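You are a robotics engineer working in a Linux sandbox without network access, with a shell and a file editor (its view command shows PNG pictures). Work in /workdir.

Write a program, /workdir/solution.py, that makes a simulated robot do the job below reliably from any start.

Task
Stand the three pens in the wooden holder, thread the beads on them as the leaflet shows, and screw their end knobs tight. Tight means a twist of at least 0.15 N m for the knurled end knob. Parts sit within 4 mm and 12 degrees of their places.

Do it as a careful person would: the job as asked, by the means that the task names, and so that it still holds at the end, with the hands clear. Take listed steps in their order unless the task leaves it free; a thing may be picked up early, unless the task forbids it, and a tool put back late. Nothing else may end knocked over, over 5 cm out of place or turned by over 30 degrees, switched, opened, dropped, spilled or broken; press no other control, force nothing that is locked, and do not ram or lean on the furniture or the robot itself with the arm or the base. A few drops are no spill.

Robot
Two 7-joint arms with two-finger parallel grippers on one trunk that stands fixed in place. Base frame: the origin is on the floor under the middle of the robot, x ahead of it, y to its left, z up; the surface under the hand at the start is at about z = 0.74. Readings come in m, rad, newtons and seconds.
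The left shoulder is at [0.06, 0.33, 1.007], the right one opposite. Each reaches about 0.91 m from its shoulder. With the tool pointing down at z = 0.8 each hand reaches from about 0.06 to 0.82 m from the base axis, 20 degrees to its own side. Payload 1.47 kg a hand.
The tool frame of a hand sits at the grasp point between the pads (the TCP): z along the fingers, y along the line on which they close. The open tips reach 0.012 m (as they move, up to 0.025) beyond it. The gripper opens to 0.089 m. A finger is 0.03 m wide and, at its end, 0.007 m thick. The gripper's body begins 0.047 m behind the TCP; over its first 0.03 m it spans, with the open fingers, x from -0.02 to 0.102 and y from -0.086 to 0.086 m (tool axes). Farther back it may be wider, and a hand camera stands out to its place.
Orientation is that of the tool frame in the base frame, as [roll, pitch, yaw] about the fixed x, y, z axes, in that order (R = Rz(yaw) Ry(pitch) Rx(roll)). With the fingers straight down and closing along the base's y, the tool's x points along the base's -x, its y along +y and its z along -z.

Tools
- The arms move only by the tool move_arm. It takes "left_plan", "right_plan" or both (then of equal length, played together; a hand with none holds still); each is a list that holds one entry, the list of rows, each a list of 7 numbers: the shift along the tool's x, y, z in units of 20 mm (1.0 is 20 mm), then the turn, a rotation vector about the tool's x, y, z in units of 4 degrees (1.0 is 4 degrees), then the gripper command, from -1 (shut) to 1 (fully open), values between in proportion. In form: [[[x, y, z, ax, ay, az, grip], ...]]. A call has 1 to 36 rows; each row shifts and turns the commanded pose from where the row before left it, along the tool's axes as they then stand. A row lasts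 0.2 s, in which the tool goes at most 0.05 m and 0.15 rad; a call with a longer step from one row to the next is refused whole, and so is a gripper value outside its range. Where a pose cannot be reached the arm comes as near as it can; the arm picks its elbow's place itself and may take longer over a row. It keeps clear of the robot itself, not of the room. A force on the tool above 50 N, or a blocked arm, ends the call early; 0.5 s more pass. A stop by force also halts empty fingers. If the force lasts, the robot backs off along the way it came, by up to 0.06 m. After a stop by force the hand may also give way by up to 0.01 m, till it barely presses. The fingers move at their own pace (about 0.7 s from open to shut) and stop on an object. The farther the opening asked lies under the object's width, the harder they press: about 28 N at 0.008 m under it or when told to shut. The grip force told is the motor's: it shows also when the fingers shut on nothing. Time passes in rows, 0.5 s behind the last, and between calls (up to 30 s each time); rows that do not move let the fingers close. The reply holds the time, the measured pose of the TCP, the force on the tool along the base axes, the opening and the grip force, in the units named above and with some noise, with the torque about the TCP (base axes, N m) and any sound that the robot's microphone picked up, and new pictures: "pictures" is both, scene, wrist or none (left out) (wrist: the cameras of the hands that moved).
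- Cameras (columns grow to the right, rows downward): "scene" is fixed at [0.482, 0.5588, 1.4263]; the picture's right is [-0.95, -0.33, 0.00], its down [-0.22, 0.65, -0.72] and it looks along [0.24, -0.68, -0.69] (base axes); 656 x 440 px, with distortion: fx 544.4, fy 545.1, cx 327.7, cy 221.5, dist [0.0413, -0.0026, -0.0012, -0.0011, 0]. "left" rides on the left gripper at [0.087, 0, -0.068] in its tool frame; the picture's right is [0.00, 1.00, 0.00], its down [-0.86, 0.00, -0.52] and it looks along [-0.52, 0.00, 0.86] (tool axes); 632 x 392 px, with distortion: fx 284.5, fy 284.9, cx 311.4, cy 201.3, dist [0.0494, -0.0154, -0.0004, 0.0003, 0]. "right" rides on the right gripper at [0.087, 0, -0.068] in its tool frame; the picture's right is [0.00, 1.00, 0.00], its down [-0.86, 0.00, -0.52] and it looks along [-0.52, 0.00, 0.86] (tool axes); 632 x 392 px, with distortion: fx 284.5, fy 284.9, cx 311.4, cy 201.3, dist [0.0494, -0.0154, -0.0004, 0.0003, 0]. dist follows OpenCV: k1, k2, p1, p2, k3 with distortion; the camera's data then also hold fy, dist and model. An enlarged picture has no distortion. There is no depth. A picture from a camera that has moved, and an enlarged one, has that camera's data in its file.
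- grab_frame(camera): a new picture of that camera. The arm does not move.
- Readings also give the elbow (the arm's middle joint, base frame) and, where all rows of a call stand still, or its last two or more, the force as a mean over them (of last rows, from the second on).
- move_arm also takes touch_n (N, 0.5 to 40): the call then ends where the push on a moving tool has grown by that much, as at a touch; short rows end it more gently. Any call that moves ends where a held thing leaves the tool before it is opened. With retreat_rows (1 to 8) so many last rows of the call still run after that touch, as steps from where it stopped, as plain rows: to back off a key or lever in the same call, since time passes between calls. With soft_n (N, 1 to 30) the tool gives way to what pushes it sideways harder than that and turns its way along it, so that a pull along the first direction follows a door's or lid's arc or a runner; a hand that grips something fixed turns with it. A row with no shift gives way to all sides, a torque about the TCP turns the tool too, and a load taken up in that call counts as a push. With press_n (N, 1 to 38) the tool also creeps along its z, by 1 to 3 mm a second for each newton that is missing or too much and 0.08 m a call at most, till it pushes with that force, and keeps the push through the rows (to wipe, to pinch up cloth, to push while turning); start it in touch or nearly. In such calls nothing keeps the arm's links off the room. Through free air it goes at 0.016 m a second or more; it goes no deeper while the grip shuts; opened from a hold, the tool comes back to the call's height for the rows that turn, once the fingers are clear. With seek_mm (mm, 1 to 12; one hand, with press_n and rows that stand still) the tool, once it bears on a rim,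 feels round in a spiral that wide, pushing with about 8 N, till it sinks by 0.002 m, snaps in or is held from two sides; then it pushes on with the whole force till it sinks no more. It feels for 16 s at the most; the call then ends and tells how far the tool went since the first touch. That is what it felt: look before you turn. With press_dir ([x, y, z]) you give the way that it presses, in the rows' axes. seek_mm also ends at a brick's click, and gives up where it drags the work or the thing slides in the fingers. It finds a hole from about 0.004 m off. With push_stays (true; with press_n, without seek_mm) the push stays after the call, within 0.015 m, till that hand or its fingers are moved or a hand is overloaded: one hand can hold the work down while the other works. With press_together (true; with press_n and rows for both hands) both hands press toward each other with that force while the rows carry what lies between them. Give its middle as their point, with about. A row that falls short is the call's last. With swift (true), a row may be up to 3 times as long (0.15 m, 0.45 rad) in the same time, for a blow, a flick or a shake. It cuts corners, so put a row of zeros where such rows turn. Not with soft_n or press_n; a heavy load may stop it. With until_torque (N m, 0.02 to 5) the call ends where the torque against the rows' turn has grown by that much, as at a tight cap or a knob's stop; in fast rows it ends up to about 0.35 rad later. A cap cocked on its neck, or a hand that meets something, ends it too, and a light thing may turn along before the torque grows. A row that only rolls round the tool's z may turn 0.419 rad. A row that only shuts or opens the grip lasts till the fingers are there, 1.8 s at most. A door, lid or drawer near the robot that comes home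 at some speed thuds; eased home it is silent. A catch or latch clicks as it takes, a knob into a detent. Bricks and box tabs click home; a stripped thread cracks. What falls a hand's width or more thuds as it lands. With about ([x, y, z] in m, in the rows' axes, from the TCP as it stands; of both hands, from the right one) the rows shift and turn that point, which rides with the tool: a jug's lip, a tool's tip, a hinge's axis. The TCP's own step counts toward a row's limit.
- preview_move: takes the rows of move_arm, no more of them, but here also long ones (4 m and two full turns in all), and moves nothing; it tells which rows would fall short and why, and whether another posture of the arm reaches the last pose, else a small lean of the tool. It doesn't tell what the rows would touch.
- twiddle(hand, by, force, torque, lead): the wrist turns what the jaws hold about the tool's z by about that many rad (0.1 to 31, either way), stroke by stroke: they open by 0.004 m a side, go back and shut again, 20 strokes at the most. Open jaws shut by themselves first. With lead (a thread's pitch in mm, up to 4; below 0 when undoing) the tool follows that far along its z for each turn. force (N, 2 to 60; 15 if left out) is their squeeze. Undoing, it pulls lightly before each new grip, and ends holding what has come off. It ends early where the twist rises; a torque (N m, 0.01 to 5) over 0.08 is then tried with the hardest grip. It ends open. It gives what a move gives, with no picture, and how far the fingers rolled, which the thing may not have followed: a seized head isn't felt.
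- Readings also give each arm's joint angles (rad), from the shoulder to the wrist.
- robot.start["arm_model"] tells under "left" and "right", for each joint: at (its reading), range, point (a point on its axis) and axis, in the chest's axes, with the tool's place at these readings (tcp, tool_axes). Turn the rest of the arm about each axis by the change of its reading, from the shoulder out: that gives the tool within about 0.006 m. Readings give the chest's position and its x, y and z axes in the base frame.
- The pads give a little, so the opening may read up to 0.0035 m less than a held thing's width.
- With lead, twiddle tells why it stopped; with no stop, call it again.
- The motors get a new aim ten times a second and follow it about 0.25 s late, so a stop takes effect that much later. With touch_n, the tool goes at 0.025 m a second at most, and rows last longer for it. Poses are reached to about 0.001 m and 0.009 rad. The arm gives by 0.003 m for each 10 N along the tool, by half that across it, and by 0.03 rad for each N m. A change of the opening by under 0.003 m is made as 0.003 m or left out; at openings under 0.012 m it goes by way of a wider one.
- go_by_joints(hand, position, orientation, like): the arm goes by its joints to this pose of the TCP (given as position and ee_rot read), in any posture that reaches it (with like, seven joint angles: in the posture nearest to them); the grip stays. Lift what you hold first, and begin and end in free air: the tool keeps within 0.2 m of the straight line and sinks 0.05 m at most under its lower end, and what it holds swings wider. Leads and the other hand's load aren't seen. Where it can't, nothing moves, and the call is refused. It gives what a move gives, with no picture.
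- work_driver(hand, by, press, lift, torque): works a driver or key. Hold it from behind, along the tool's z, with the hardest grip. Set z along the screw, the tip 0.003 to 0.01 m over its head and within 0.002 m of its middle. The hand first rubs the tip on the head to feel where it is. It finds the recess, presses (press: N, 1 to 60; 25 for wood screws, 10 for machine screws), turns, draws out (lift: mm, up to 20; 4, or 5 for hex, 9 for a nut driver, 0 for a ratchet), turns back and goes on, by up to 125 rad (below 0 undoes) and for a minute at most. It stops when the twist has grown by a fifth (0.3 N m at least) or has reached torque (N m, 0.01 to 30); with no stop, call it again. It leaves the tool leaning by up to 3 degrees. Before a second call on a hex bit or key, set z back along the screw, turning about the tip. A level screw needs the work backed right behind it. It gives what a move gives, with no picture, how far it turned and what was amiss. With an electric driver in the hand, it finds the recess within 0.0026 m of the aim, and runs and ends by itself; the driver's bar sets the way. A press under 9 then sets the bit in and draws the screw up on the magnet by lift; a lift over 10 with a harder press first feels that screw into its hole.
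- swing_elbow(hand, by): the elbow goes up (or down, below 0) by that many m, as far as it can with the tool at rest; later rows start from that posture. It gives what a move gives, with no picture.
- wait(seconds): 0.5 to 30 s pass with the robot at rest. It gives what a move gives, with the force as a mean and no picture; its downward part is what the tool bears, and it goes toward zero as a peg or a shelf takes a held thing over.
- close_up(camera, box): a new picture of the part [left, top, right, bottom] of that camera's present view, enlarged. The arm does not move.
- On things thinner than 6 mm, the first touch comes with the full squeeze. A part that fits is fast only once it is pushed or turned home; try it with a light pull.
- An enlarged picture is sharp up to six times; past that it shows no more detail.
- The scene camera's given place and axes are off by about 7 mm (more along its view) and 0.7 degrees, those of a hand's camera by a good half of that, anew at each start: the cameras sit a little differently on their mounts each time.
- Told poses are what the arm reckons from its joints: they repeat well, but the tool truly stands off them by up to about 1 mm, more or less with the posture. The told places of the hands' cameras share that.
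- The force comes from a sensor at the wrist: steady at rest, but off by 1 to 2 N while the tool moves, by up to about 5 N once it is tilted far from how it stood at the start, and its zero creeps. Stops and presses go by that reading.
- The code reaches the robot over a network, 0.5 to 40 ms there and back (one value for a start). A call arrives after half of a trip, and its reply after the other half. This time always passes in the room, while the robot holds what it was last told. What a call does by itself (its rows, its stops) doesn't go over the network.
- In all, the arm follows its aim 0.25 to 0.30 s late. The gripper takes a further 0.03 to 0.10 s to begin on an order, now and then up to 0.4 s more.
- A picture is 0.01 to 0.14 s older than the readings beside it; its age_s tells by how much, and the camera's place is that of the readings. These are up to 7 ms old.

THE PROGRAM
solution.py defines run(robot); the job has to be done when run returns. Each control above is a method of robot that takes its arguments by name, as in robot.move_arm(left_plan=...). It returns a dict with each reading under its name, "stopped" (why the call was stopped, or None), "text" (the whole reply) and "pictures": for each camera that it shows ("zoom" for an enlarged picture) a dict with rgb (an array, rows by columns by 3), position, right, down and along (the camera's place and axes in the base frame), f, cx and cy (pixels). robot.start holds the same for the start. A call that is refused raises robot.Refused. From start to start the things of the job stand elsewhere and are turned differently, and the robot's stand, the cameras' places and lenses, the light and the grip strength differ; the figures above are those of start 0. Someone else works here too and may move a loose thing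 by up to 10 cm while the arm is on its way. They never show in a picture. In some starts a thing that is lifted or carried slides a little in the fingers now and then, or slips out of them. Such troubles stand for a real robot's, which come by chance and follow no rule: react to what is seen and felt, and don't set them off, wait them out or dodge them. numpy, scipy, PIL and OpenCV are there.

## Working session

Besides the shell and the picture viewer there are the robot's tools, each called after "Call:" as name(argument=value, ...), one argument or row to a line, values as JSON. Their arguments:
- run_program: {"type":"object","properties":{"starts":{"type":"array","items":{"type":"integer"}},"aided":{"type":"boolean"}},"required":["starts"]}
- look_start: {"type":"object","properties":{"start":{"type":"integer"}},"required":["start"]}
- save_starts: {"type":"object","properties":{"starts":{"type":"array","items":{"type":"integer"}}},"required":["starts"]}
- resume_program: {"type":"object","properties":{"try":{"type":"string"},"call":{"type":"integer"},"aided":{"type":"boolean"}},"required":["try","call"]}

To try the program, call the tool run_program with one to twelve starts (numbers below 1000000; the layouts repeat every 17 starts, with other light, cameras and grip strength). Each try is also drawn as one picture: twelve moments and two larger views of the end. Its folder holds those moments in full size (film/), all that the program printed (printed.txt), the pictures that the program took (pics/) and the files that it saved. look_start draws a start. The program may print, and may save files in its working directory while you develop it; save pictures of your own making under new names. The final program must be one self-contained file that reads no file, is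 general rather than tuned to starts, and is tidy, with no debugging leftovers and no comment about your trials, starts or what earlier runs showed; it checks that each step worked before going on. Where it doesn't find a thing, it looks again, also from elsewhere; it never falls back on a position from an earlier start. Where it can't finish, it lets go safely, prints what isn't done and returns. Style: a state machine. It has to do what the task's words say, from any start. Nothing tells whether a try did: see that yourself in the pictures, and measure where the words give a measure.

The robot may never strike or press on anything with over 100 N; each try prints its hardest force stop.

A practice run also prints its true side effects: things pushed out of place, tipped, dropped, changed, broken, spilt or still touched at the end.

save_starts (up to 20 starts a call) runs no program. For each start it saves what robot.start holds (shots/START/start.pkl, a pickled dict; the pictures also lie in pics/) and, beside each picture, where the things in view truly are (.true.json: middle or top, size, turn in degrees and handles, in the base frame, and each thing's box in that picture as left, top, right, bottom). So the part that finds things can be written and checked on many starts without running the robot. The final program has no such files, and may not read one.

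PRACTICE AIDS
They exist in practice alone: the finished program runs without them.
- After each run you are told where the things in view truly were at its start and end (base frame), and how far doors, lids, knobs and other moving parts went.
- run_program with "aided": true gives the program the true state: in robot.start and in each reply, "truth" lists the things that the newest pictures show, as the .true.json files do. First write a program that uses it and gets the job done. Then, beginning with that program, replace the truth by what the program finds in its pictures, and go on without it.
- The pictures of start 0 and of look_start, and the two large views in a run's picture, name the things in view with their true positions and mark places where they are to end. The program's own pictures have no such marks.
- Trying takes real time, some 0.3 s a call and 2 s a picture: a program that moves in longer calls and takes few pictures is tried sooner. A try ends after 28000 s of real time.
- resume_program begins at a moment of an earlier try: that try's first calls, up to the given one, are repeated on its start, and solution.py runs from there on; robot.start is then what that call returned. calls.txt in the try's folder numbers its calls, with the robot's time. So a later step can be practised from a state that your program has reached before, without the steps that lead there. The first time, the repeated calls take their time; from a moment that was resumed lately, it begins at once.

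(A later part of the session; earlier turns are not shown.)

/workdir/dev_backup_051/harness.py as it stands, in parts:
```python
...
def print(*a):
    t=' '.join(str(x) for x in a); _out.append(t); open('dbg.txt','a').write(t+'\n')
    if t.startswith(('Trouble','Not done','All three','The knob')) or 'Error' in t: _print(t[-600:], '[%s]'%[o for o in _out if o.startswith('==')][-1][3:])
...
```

View /workdir/v/a.png

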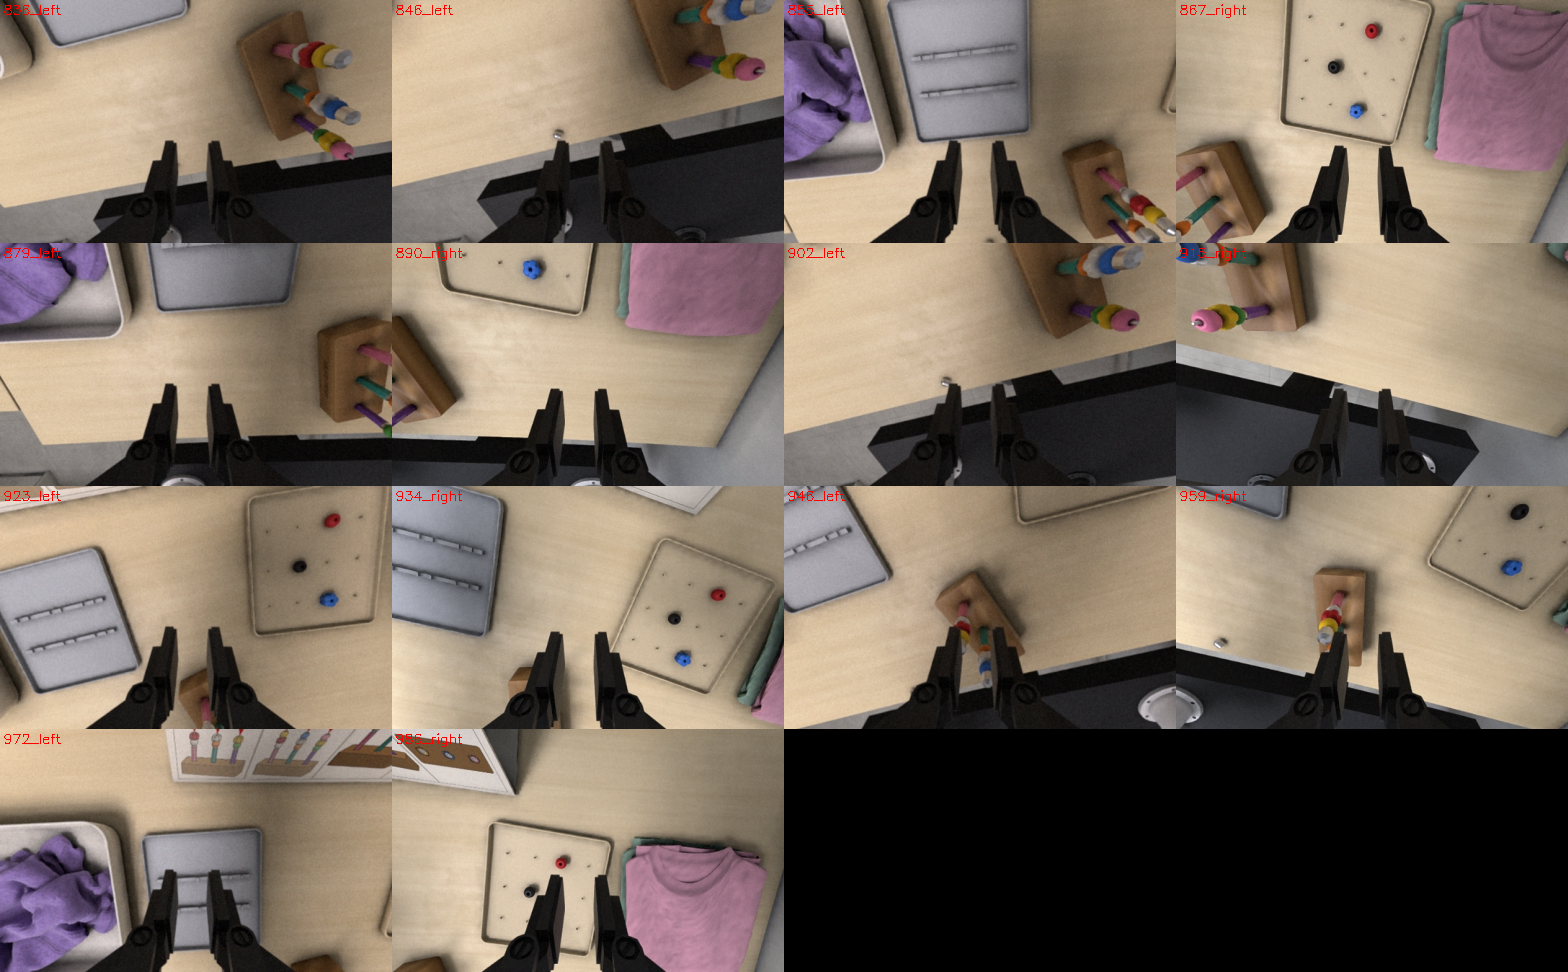

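```bash
cd /workdir && ls runs | tr '\n' ' '; echo; grep -h "stroke" runs/037_start1002/dbg.txt | cut -c1-220 | sed -n '5,40p'; sed -n '470,575p' runs/051_start3013/calls.txt | awk '{printf "%s:%s:%s ", $1, $2, substr($4,1,4)}'
```

```text
002_start12 003_start4 004_start4 005_start4 006_start4 007_start4 008_start4 009_start4 010_start0 010_start23 010_start46 011_start4 012_start4 013_start4 014_start4 015_start4 016_start4 017_start4 018_start4 019_start4 020_start0 021_start0 021_start12 021_start4 021_start6 022_start0 022_start4 023_start4 024_start4 025_start4 026_start4 027_start0 027_start11 027_start12 027_start13 027_start4 027_start8 028_start11 029_start11 030_start17 030_start18 030_start19 030_start20 030_start22 030_start24 030_start26 030_start27 030_start29 030_start31 030_start32 030_start40 031_start25 031_start27 031_start32 031_start33 031_start40 031_start46 032_start21 033_start20 033_start33 033_start46 034_start21 035_start28 036_start28 037_start1000 037_start1002 037_start1005 037_start1007 037_start1014 037_start1016 038_start12 039_start12 040_start12 041_start12 042_start12 043_start12 044_start12 045_start12 046_start2006 046_start2007 046_start2009 046_start2011 046_start2012 046_start2013 046_start2014 046_start2015 046_start2016 046_start2018 046_start2020 046_start2021 047_start2018 048_start17 048_start18 048_start2018 048_start28 049_start22 049_start29 050_start24 051_start3009 051_start3010 051_start3011 051_start3013 051_start3015 051_start3016 051_start3017 051_start3020 051_start3021 051_start3022 051_start3024 051_start3025 
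470:650.3:move 471:651.2:move 472:654.8:move 473:655.7:move 474:656.9:move 475:661.8:move 476:662.7:move 477:666.1:move 478:667.0:move 479:668.2:move 480:673.5:move 481:674.4:move 482:677.8:move 483:678.7:move 484:679.7:move 485:680.6:move 486:681.6:move 487:683.3:move 488:684.6:move 489:688.8:go_b 490:689.7:move 491:691.6:move 492:693.4:move 493:696.5:move 494:699.2:move 495:701.7:go_b 496:703.8:move 497:703.8:clos 498:703.9:clos 499:706.5:move 500:706.5:clos 501:708.3:move 502:708.3:clos 503:709.1:move 504:710.9:move 505:711.8:move 506:713.2:move 507:717.0:move 508:717.0:grab 509:717.0:clos 510:717.0:clos 511:719.4:move 512:719.4:clos 513:720.9:move 514:723.0:move 515:723.0:clos 516:729.4:move 517:730.3:move 518:731.6:move 519:731.6:clos 520:733.4:move 521:736.1:go_b 522:739.6:move 523:741.9:move 524:741.9:grab 525:745.5:move 526:748.0:move 527:749.2:move 528:754.3:move 529:754.3:clos 530:756.5:move 531:757.4:move 532:761.6:move 533:762.5:move 534:765.9:move 535:766.8:move 536:767.8:move 537:771.9:move 538:772.8:move 539:776.3:move 540:777.2:move 541:778.4:move 542:782.1:move 543:783.0:move 544:786.4:move 545:787.3:move 546:788.3:move 547:792.4:move 548:793.4:move 549:796.7:move 550:797.6:move 551:798.6:move 552:803.1:move 553:804.1:move 554:807.4:move 555:808.3:move 556:809.3:move 557:812.6:move 558:813.6:move 559:816.9:move 560:817.9:move 561:818.8:move 562:821.6:move 563:822.6:move 564:824.9:move 565:825.9:move 566:826.8:move 567:831.2:move 568:832.2:move 569:835.1:move 570:836.1:move 571:837.0:move 572:839.4:move 573:840.3:move 574:842.0:move 575:843.0:move grep: runs/037_start1002/dbg.txt: No such file or directory
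```

```bash
cd /workdir && grep -l "stroke" runs/*/dbg.txt | tr '\n' ' '; echo; for r in 033_start20 034_start21; do grep -h "stroke" runs/$r/dbg.txt | cut -c1-200 | sed -n '5,14p'; echo; done; sed -n '425,496p' runs/051_start3013/calls.txt | awk '{printf "%s:%s:%s ", $1, $2, substr($4,1,4)}'
```

```text
runs/022_start0/dbg.txt runs/022_start4/dbg.txt runs/027_start11/dbg.txt runs/027_start4/dbg.txt runs/027_start8/dbg.txt runs/030_start17/dbg.txt runs/030_start18/dbg.txt runs/030_start19/dbg.txt runs/030_start20/dbg.txt runs/030_start22/dbg.txt runs/030_start24/dbg.txt runs/030_start26/dbg.txt runs/030_start27/dbg.txt runs/030_start29/dbg.txt runs/030_start31/dbg.txt runs/031_start25/dbg.txt runs/031_start27/dbg.txt runs/031_start32/dbg.txt runs/031_start33/dbg.txt runs/031_start40/dbg.txt runs/031_start46/dbg.txt runs/034_start21/dbg.txt runs/035_start28/dbg.txt runs/036_start28/dbg.txt runs/038_start12/dbg.txt 

   stroke 18.6 0.09 turned 300 29.3 None w 0.0137 0.0137 z 17.4 0.01 [2.0, 0.6, -0.2] 28.1 [(-50, 0.889)]
   stroke 18.2 0.09 turned 300 34.6 None w 0.0137 0.0137 z 17.6 0.0 [1.9, 0.5, -0.3] 27.6 [(12, 0.888)]
   stroke 17.8 0.09 turned 174 37.6 ): the torque grew by the amount w 0.0141 0.0141 z 17.2 -0.07 [0.5, -0.5, -0.1] 27.9 [(-157, 0.888)]
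   stroke 14.5 0.16 turned 40 38.3 : the torque grew by the amount  w 0.0137 0.0141 z 14.4 -0.03 [0.8, -0.9, 0.3] 28.3 [(170, 0.888)]
   stroke 14.0 0.16 turned 274 43.1 ): the torque grew by the amount w 0.0137 0.0137 z 14.1 -0.09 [0.4, -0.5, 0.1] 27.5 [(-73, 0.887)]
   stroke 13.5 0.16 turned 44 43.8 : the torque grew by the amount  w 0.0137 0.0137 z 13.9 -0.07 [0.5, -0.8, 0.6] 28.4 [(-95, 0.887)]
   stroke 17.5 0.16 turned 171 46.8 ): the torque grew by the amount w 0.0137 0.0137 z 17.0 -0.11 [0.5, -0.4, 0.3] 28.2 [(-95, 0.888)]
   stroke 20.2 0.09 turned 300 8.4 None w 0.0141 0.0137 z 19.6 -0.01 [0.4, -0.2, 0.1] 27.6 [(-175, 0.891)]
   stroke 19.8 0.09 turned 300 13.6 None w 0.0137 0.0137 z 19.3 -0.03 [0.2, 0.2, 0.8] 28.0 [(-115, 0.891)]
   stroke 19.4 0.09 turned 300 18.8 None w 0.0137 0.0137 z 18.6 -0.02 [0.1, -0.2, 0.3] 27.7 [(-55, 0.89)]

425:565.5:move 426:566.4:move 427:569.8:move 428:570.7:move 429:571.6:move 430:575.4:move 431:576.3:move 432:579.9:move 433:580.8:move 434:582.0:move 435:587.0:move 436:587.9:move 437:591.3:move 438:592.2:move 439:593.4:move 440:597.5:move 441:598.4:move 442:601.8:move 443:602.7:move 444:603.9:move 445:608.4:move 446:609.4:move 447:612.7:move 448:613.6:move 449:614.6:move 450:618.1:move 451:619.1:move 452:621.6:move 453:622.6:move 454:623.5:move 455:628.9:move 456:629.8:move 457:633.1:move 458:634.1:move 459:635.0:move 460:636.8:move 461:637.7:move 462:639.1:move 463:640.0:move 464:641.1:move 465:642.3:move 466:643.2:move 467:644.2:move 468:645.1:move 469:646.0:move 470:650.3:move 471:651.2:move 472:654.8:move 473:655.7:move 474:656.9:move 475:661.8:move 476:662.7:move 477:666.1:move 478:667.0:move 479:668.2:move 480:673.5:move 481:674.4:move 482:677.8:move 483:678.7:move 484:679.7:move 485:680.6:move 486:681.6:move 487:683.3:move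 488:684.6:move 489:688.8:go_b 490:689.7:move 491:691.6:move 492:693.4:move 493:696.5:move 494:699.2:move 495:701.7:go_b 496:703.8:move 
```

```bash
cd /workdir && python - <<'E'
import glob,re
for f in sorted(glob.glob('runs/03*/dbg.txt')):
    L=[l for l in open(f) if l.startswith('   stroke')]
    out=[];cur=[]
    for l in L:
        m=re.match(r'\s+stroke (\S+) (\S+) turned (-?\d+) (\S+) (.*?)w (\S+) (\S+) z (\S+) (\S+) (\[.*?\]) (\S+) (.*)',l)
        h,tq,tu,tot,st=m[1],m[2],m[3],m[4],'torque' in m[5] or 'amount' in m[5]
        y=re.findall(r'\((-?\d+),',m[12])
        if tq=='0.09' and not st:
            if cur: out.append(cur); cur=[]
            continue
        cur.append(f"{float(h):.0f}:{tu}{'*' if st else ''}({m[9][1:]},{y[0] if y else ''})")
    if cur: out.append(cur)
    for c in out: print(f[5:16],m[11],' '.join(c))
E
```

```text
030_start17 27.7 18:181*(0.08,123) 14:300(.08,-142) 14:65*(0.06,-156) 14:17*(0.06,-153) 18:300(.1,-154) 18:300(.1,-154) 18:11*(0.07,-153)
030_start17 27.7 18:164*(0.06,138) 14:300(.07,-110) 14:51*(0.05,-144) 14:50*(0.01,-143) 18:44*(0.05,-142)
030_start17 27.7 18:172*(0.06,148) 14:300(.05,-109) 14:139*(0.06,-149) 14:184*(0.08,-150) 18:46*(0.08,-150)
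030_start18 27.7 18:166*(0.06,126) 14:55*(0.03,95) 14:108*(0.04,10) 14:289*(0.06,-163) 18:10*(0.09,-162)
030_start18 27.7 18:167*(0.07,131) 14:300(.05,-22) 14:40*(0.05,-40) 14:300(.08,-155) 18:11*(0.1,-155)
030_start18 27.7 18:166*(0.08,134) 14:94*(0.06,83) 14:29*(0.02,84) 14:291*(0.05,-158) 18:13*(0.11,-158)
030_start19 27.9 18:185*(0.08,110) 14:19*(0.02,92) 14:32*(0.01,72) 14:266*(0.04,-153) 18:46*(0.07,-153)
030_start19 27.9 18:161*(0.06,-155) 14:300(.06,-50) 14:28*(0.04,-62) 14:129*(0.06,-86) 18:29*(0.09,-86)
030_start19 27.9 18:158*(0.09,143) 14:272*(0.03,-60) 14:50*(0.06,-105) 14:62*(0.06,-154) 18:195*(0.11,-154)
030_start20 27.0 18:186*(0.07,112) 14:300(.05,-136) 14:68*(0.06,-152) 14:22*(0.08,-163) 18:300(.09,-164) 18:156*(0.09,-163)
030_start20 27.0 18:167*(0.06,132) 14:300(.05,-103) 14:119*(0.08,-141) 14:58*(0.09,-158) 18:300(.08,-159) 18:300(.07,-159) 18:8*(0.12,-158)
030_start20 27.0 18:151*(0.05,137) 14:87*(0.06,74) 14:244*(0.09,-110) 14:20*(0.1,-122) 18:13*(0.11,-122)
030_start22 28.1 18:178*(0.08,119) 14:300(.06,-146) 14:68*(0.1,-160) 14:164*(0.06,-164) 18:8*(0.1,-164)
030_start22 28.1 18:173*(0.04,126) 14:300(.09,-136) 14:62*(0.05,-159) 14:16*(0.06,-145) 18:300(.12,-146) 18:42*(0.07,-145)
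030_start22 28.1 18:162*(0.05,137) 14:209*(0.03,-31) 14:190*(0.03,-146) 14:14*(0.05,-137) 18:300(.07,-137) 18:43*(0.07,-137)
030_start24 28.3 18:183*(0.06,122) 14:115*(0.05,35) 14:241*(0.07,-165) 14:24*(0.06,-158) 18:300(.08,-158) 18:300(.08,-158) 18:7*(0.06,-158)
030_start24 28.3 18:178*(0.08,118) 14:300(.04,-128) 14:300(.1,-170) 14:24*(0.07,-155) 18:189*(0.09,-155)
030_start24 28.3 18:149*(0.07,149) 14:300(.02,-53) 14:141*(0.07,-128) 14:51*(0.05,-139) 18:88*(0.06,-139)
030_start26 27.7 18:186*(0.07,109) 14:300(.06,-155) 14:19*(0.08,-160) 14:7*(0.07,-168) 18:16*(0.08,-168)
030_start26 27.7 18:163*(0.08,134) 14:110*(0.03,45) 14:300(.08,-161) 14:12*(0.09,-142) 18:42*(0.09,-142)
030_start26 27.7 18:160*(0.06,134) 14:300(.07,-138) 14:35*(0.06,-141) 14:53*(0.06,-147) 18:300(.12,-147) 18:300(.09,-148) 18:7*(0.08,-147)
030_start27 28.4 18:182*(0.05,108) 14:191*(0.03,-58) 14:232*(0.06,174) 14:51*(0.04,176) 18:221*(0.05,175)
030_start29 27.5 18:182*(0.07,111) 14:300(.06,-132) 14:79*(0.06,-155) 14:28*(0.1,-152) 18:14*(0.1,-152)
030_start29 27.5 18:161*(0.08,136) 14:300(.09,-126) 14:106*(0.04,-151) 14:197*(0.06,-148) 18:300(.13,-149) 18:47*(0.09,-148)
030_start29 27.5 18:170*(0.07,120) 14:283*(0.05,-105) 14:161*(0.06,-169) 14:300(.15,-177) 18:25*(0.09,-177)
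030_start31 27.6 18:182*(0.06,116) 14:34*(0.03,94) 14:24*(0.03,97) 14:270*(0.09,-124) 18:28*(0.09,-124)
030_start31 27.6 18:175*(0.08,124) 14:82*(0.09,86) 14:300(.08,-138) 14:44*(0.05,-137) 18:217*(0.07,-137)
030_start31 27.6 18:161*(0.08,132) 14:300(.07,-91) 14:31*(0.03,-98) 14:102*(0.06,-158) 18:9*(0.1,-157)
031_start25 27.8 18:179*(0.1,-166) 14:300(.04,-67) 14:75*(0.07,-84) 14:23*(0.1,-78) 18:17*(0.11,-78)
031_start25 27.8 18:167*(0.09,-151) 14:26*(0.05,-155) 14:300(.05,-54) 14:168*(0.09,-71) 18:11*(0.1,-71)
031_start25 27.8 18:167*(0.09,135) 14:300(.05,-133) 14:106*(0.06,-152) 14:155*(0.08,-153) 18:14*(0.1,-153)
031_start27 27.7 18:182*(0.04,141) 14:48*(0.03,121) 14:300(.11,-132) 14:64*(0.06,-154) 18:11*(0.07,-154)
031_start27 27.7 18:165*(0.06,-143) 14:300(.09,-51) 14:107*(0.04,-75) 14:60*(0.04,-74) 18:14*(0.06,-74)
031_start27 27.7 18:164*(0.06,155) 14:300(.09,-94) 14:108*(0.04,-125) 14:18*(0.04,-119) 18:10*(0.04,-119)
031_start32 28.3 18:180*(0.05,128) 14:88*(0.02,88) 14:277*(0.03,-141) 14:57*(0.05,-151) 18:300(.09,-151) 18:9*(0.05,-151)
031_start32 28.3 18:171*(0.02,157) 14:300(.07,-93) 14:179*(0.04,-133) 14:39*(0.05,-134) 18:18*(0.09,-133)
031_start32 28.3 18:164*(0.04,153) 14:194*(0.03,24) 14:203*(0.04,-119) 14:88*(0.02,-139) 18:31*(0.05,-139)
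031_start33 27.7 18:178*(0.05,134) 14:300(.08,-144) 14:50*(0.03,-156) 14:46*(0.04,-156) 18:29*(0.07,-156)
031_start33 27.7 18:160*(.0,-143) 14:300(.08,-43) 14:74*(0.04,-80) 14:72*(0.03,-85) 18:25*(0.02,-85)
031_start33 27.7 18:165*(0.04,138) 14:235*(0.06,-58) 14:154*(0.04,-153) 14:16*(0.04,-151) 18:300(.08,-151) 18:9*(0.08,-151)
031_start40 27.2 18:175*(0.06,130) 14:300(.07,-148) 14:161*(0.04,-154) 14:28*(0.06,-153) 18:8*(0.09,-153)
031_start40 27.2 18:163*(0.04,148) 14:49*(0.01,134) 14:297*(0.05,-132) 14:25*(0.04,-134) 18:12*(0.07,-133)
031_start40 27.2 18:159*(0.05,148) 14:55*(0.01,109) 14:300*(.1,-139) 14:26*(0.02,-127) 18:155*(0.04,-128)
031_start46 28.1 18:188*(0.03,-172) 14:48*(0.01,166) 14:300(.07,-60) 14:28*(0.03,-81) 18:300(.16,-81) 18:300(.13,-81) 18:16*(0.07,-80)
031_start46 28.1 18:172*(0.01,-149) 14:33*(.01,-167) 14:98*(.0,121) 14:251*(0.02,-86) 18:33*(0.05,-86)
031_start46 28.1 18:163*(0.01,133) 14:42*(0.01,115) 14:104*(0.01,61) 14:223*(0.04,-86) 18:24*(0.02,-86)
034_start21 27.9 18:174*(0.07,-157) 14:40*(0.03,170) 14:274*(0.09,-73) 14:44*(0.07,-95) 18:171*(0.11,-95)
034_start21 27.9 18:150*(0.08,-26) 14:300(.07,81) 14:95*(0.09,35) 14:32*(0.07,37) 18:268*(0.07,36)
035_start28 27.7 18:174*(0.05,146) 14:76*(0.01,95) 14:170*(0.02,-29) 14:141*(0.05,-142) 18:20*(0.08,-142)
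036_start28 27.8 18:170*(0.05,124) 14:300(.08,-142) 14:95*(.0,-156) 14:12*(0.03,-147) 18:39*(0.04,-147)
038_start12 28.4 18:185*(0.12,29) 14:252*(0.05,-117) 14:207*(0.08,109) 14:24*(0.09,117) 18:300(.05,116) 18:14*(0.1,117)
038_start12 28.4 18:158*(0.08,-85) 14:195*(0.06,104) 14:189*(0.09,-7) 14:45*(0.07,-20) 18:300(.1,-21) 18:6*(0.12,-20)
```

```bash
cd /workdir && for r in runs/01[1-9]_start4 runs/02[3-6]_start4; do echo "## $r $(wc -l < $r/printed.txt) $(ls $r | tr '\n' ' ')"; done; head -30 dev/x2.py; echo ------; head -40 dev/x3.py; echo -----; cut -c1-170 runs/026_start4/printed.txt | head -40
```

```text
## runs/011_start4 29 calls.txt film film.png log.pkl pics printed.txt solution.py 
## runs/012_start4 103 calls.txt film film.png log.pkl pics printed.txt solution.py 
## runs/013_start4 67 calls.txt film film.png log.pkl pics printed.txt solution.py 
## runs/014_start4 23 calls.txt film film.png log.pkl pics printed.txt solution.py 
## runs/015_start4 26 calls.txt film film.png log.pkl pics printed.txt solution.py 
## runs/016_start4 24 calls.txt film film.png log.pkl pics printed.txt solution.py 
## runs/017_start4 32 calls.txt film film.png log.pkl pics printed.txt solution.py 
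## runs/018_start4 8 calls.txt film film.png log.pkl pics printed.txt solution.py 
## runs/019_start4 38 calls.txt film film.png log.pkl pics printed.txt solution.py 
## runs/023_start4 17 calls.txt dbg.txt film film.png log.pkl pics printed.txt solution.py 
## runs/024_start4 19 calls.txt dbg.txt film film.png log.pkl pics printed.txt solution.py 
## runs/025_start4 16 calls.txt dbg.txt film film.png log.pkl pics printed.txt solution.py 
## runs/026_start4 42 calls.txt dbg.txt film film.png log.pkl pics printed.txt solution.py 
def survey(self):
    L,R=self.hands
    for hand in self.hands:
        hand.opening = 0.026
        hand.go(Pose([0.44, 0.22 * hand.side, 1.0], tool_axes(-hand.side * 90 * DEG)))
    self.park(L); self.park(R)
    H=upright([0.42,0.02,HOLDER_TOP],22*DEG)
    for k in (-1,0,1):
        p=H(HOLES[k])
        ax=tool_axes(82*DEG,85*DEG)
        g=Pose(at_height(p,0.812)-ax[:,2]*0.016,ax)
        back=g*Pose([0,0,-0.06])
        if k==-1:
            print(R.move(Pose(back.p+[0,-0.08,0.06],tool_axes(82*DEG,30*DEG)),back))
        print(R.move(back,g,step=0.015),'R',R.read('joint angles'),R.read('elbow'),R.read('contact_force'))
        for az in (100,40,-20):
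            T=Pose(at_height(p,0.906),tool_axes(az*DEG))
            if az==100: L.move(T.shifted(UP*0.04))
            print(L.move(T,step=0.015),'L',L.read('joint angles'),(L.pose.p-T.p)/MM,(R.pose.p-g.p)/MM,L.read('contact_force'),R.read('contact_force'))
            if k==0:
                L.robot.grab_frame(camera='scene'); R.look(); L.look()
        if k==1: return None
        L.move(T.shifted(UP*0.04)); R.move(back)
Job.survey=survey
------
def _pen(job):
    r=job.left.robot._r.grab_frame(camera='left'); T={x['name']:x for x in r['truth']}; job.left.robot.n+=1
    p=T.get(job.part.colour+' bead pen'); H=T['wooden pen holder']
    return round((p['foot_top_z'][0]-PEN_SEATED)/MM),round(wrap(p['yaw']-H['yaw'],60)),p['tilt']
def stand_pen(self):
    hand, part = self.hand, self.part
    depth = HOLDER_TOP - PEN_SEATED
    waiting, azimuth = self.beside_hole(part)
    self.come_sideways(hand, waiting, azimuth)
    self.track_holder(hand)
    hand.go(Pose(waiting, self.seated_pen_pose(hand).R))
    self.measure_pen(hand, part)
    hand.go(self.seated_pen_pose(hand).shifted(UP * (depth + 0.018)))
    self.measure_pen(hand, part)
    home=self.seated_pen_pose(hand)
    for spin,off,opening,rs in TRIALS:
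        ax=upright(self.on_axis(part,0))
        seated=(ax*upright([0,0,0],spin*DEG)*ax.inverse()*home).shifted(np.array(off)*MM)
        hand.go(seated.shifted(UP * 0.029), step=0.01)
        hand.go(seated.shifted(UP * 0.025), step=0.003)
        out=[spin,off,opening,_pen(self)]
        hand.grip(opening*MM); t=_pen(self); out+=['loose',t]
        base=hand.aim
        for r in rs:
            if t[0]<10: break
            hand.go(*[base.shifted(abs(r)*MM*heading(a*np.sign(r))) for a in np.arange(0,2*np.pi+.1,np.pi/4)],base); t=_pen(self); out+=[r,t]
        _print(*out)
        if t[0]>=10: 
            hand.look(); return None
        hand.go(home.shifted(UP*0.025),home,step=0.006)
        hand.grip(0)
        hand.go(home.shifted(UP*0.031),step=0.006); home=home.shifted(UP*0.002)
        home=home.shifted(-UP*0.002); hand.held=hand.held
    return None
Job.stand_pen=stand_pen
TRIALS=[(0,[0,1.5,0],17,(3,)*4),(6,[1.5,0,0],17,(3,)*4),(-10,[0,-1.5,0],17,(3,)*4),(15,[1,1,0],17,(3,)*4),(20,[-1,1,0],17,(3,)*4),(-15,[-2,0,0],17,(3,)*4),(25,[0,0,0],17,(-3,)*5),(30,[0,0,0],17,(3,)*5),(30,[1,-1,0],17,(4,)*5)]
-----
tight T 0.5 step 0.4 dz 1 turned 150 - (0.09, 0.0139) [-104, -2, -17, 79]
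tight T 0.5 step 0.4 dz 1 turned 150 - (0.1, 0.0139) [-104, -3, -17, 76]
bead T 0.03 step 0.06 dz -13 turned 0 STOP (-0.03, 0.0192) [-104, -3, -18, 76]
bead T 0.06 step 0.06 dz -13 turned 0 STOP (-0.04, 0.0192) [-104, -3, -18, 75]
knob T 0.12 step 0.06 dz 1 turned 9 STOP (-0.07, 0.0137) [-104, -3, -18, 75]
undo T 0.12 step 0.06 dz 1 turned -11 STOP (0.05, 0.0139) [-104, -3, -18, 76]
deep T 0.5 step 0.12 dz -3 turned 100 - (0.04, 0.0137) [-104, -7, -22, -22]
bead T 0.03 step 0.06 dz -13 turned 1 STOP (-0.05, 0.0192) [-104, -7, -22, -22]
bead T 0.06 step 0.06 dz -13 turned 0 STOP (-0.05, 0.0192) [-104, -8, -23, -23]
knob T 0.1 step 0.06 dz 1 turned 1 STOP (-0.09, 0.0137) [-105, -8, -24, -23]
knob T 0.14 step 0.06 dz 1 turned 30 - (0.1, 0.0137) [-105, -8, -24, -23]
undo T 0.1 step 0.06 dz 1 turned -1 STOP (0.11, 0.0137) [-105, -8, -24, -23]
undo T 0.5 step 0.4 dz 1 turned -100 - (-0.1, 0.0139) [-104, -8, -23, -22]
deep T 0.5 step 0.2 dz -3 turned 200 - (0.12, 0.0139) [-104, -14, -30, -177]
deep T 0.5 step 0.2 dz -3 turned 100 - (0.12, 0.0137) [-105, -14, -30, -177]
bead T 0.03 step 0.06 dz -13 turned 0 STOP (-0.06, 0.0187) [-105, -15, -30, -177]
bead T 0.06 step 0.06 dz -13 turned 1 STOP (-0.05, 0.0187) [-105, -15, -30, -177]
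bead T 0.1 step 0.06 dz -13 turned 0 STOP (-0.06, 0.0187) [-105, -15, -31, -177]
undo T 0.5 step 0.4 dz 1 turned -100 - (-0.12, 0.0139) [-104, -14, -30, -176]
04, -0.0001, 0.9068]
left_ee_rot: [3.14, 0.0, 1.958]
left_contact_force: [1.1, -0.1, -0.2]
left_mean force: [1.49, -0.1, -0.28]
left_ft_torque: [0.0, 0.15, 0.0]
left_grip_width: 0.0281
left_grasp_force: 0.0
left_joint angles: [-0.935, -1.173, 1.349, 2.129, 1.117, 1.534, 1.998]
left_elbow: [-0.056, 0.086, 1.131]
right_position: [0.3643, -0.0105, 0.8147]
right_ee_rot: [-3.142, -1.428, 1.845]
right_contact_force: [-1.2, -0.6, 1.8]
right_mean force: [-1.52, -0.44, 1.86]
right_ft_torque: [-0.3, -0.12, -0.19]
right_grip_width: 0.012
right_grasp_force: 28.2
right_joint angles: [2.583, -0.754, -2.321, 2.363, 1.213, 0.972, -2.787]
right_elbow: [0.273, -0.4171, 1.1959]
left joints allow a turn about the tool's z of: [6.283, -0.698]
chest position: [-0.0, -0.0001, 1.0069]
chest axes: [[1.0, 0.0, 0.0], [0.0, 1.0, 0.0], [0.0, 0.0, 1.0]]
```

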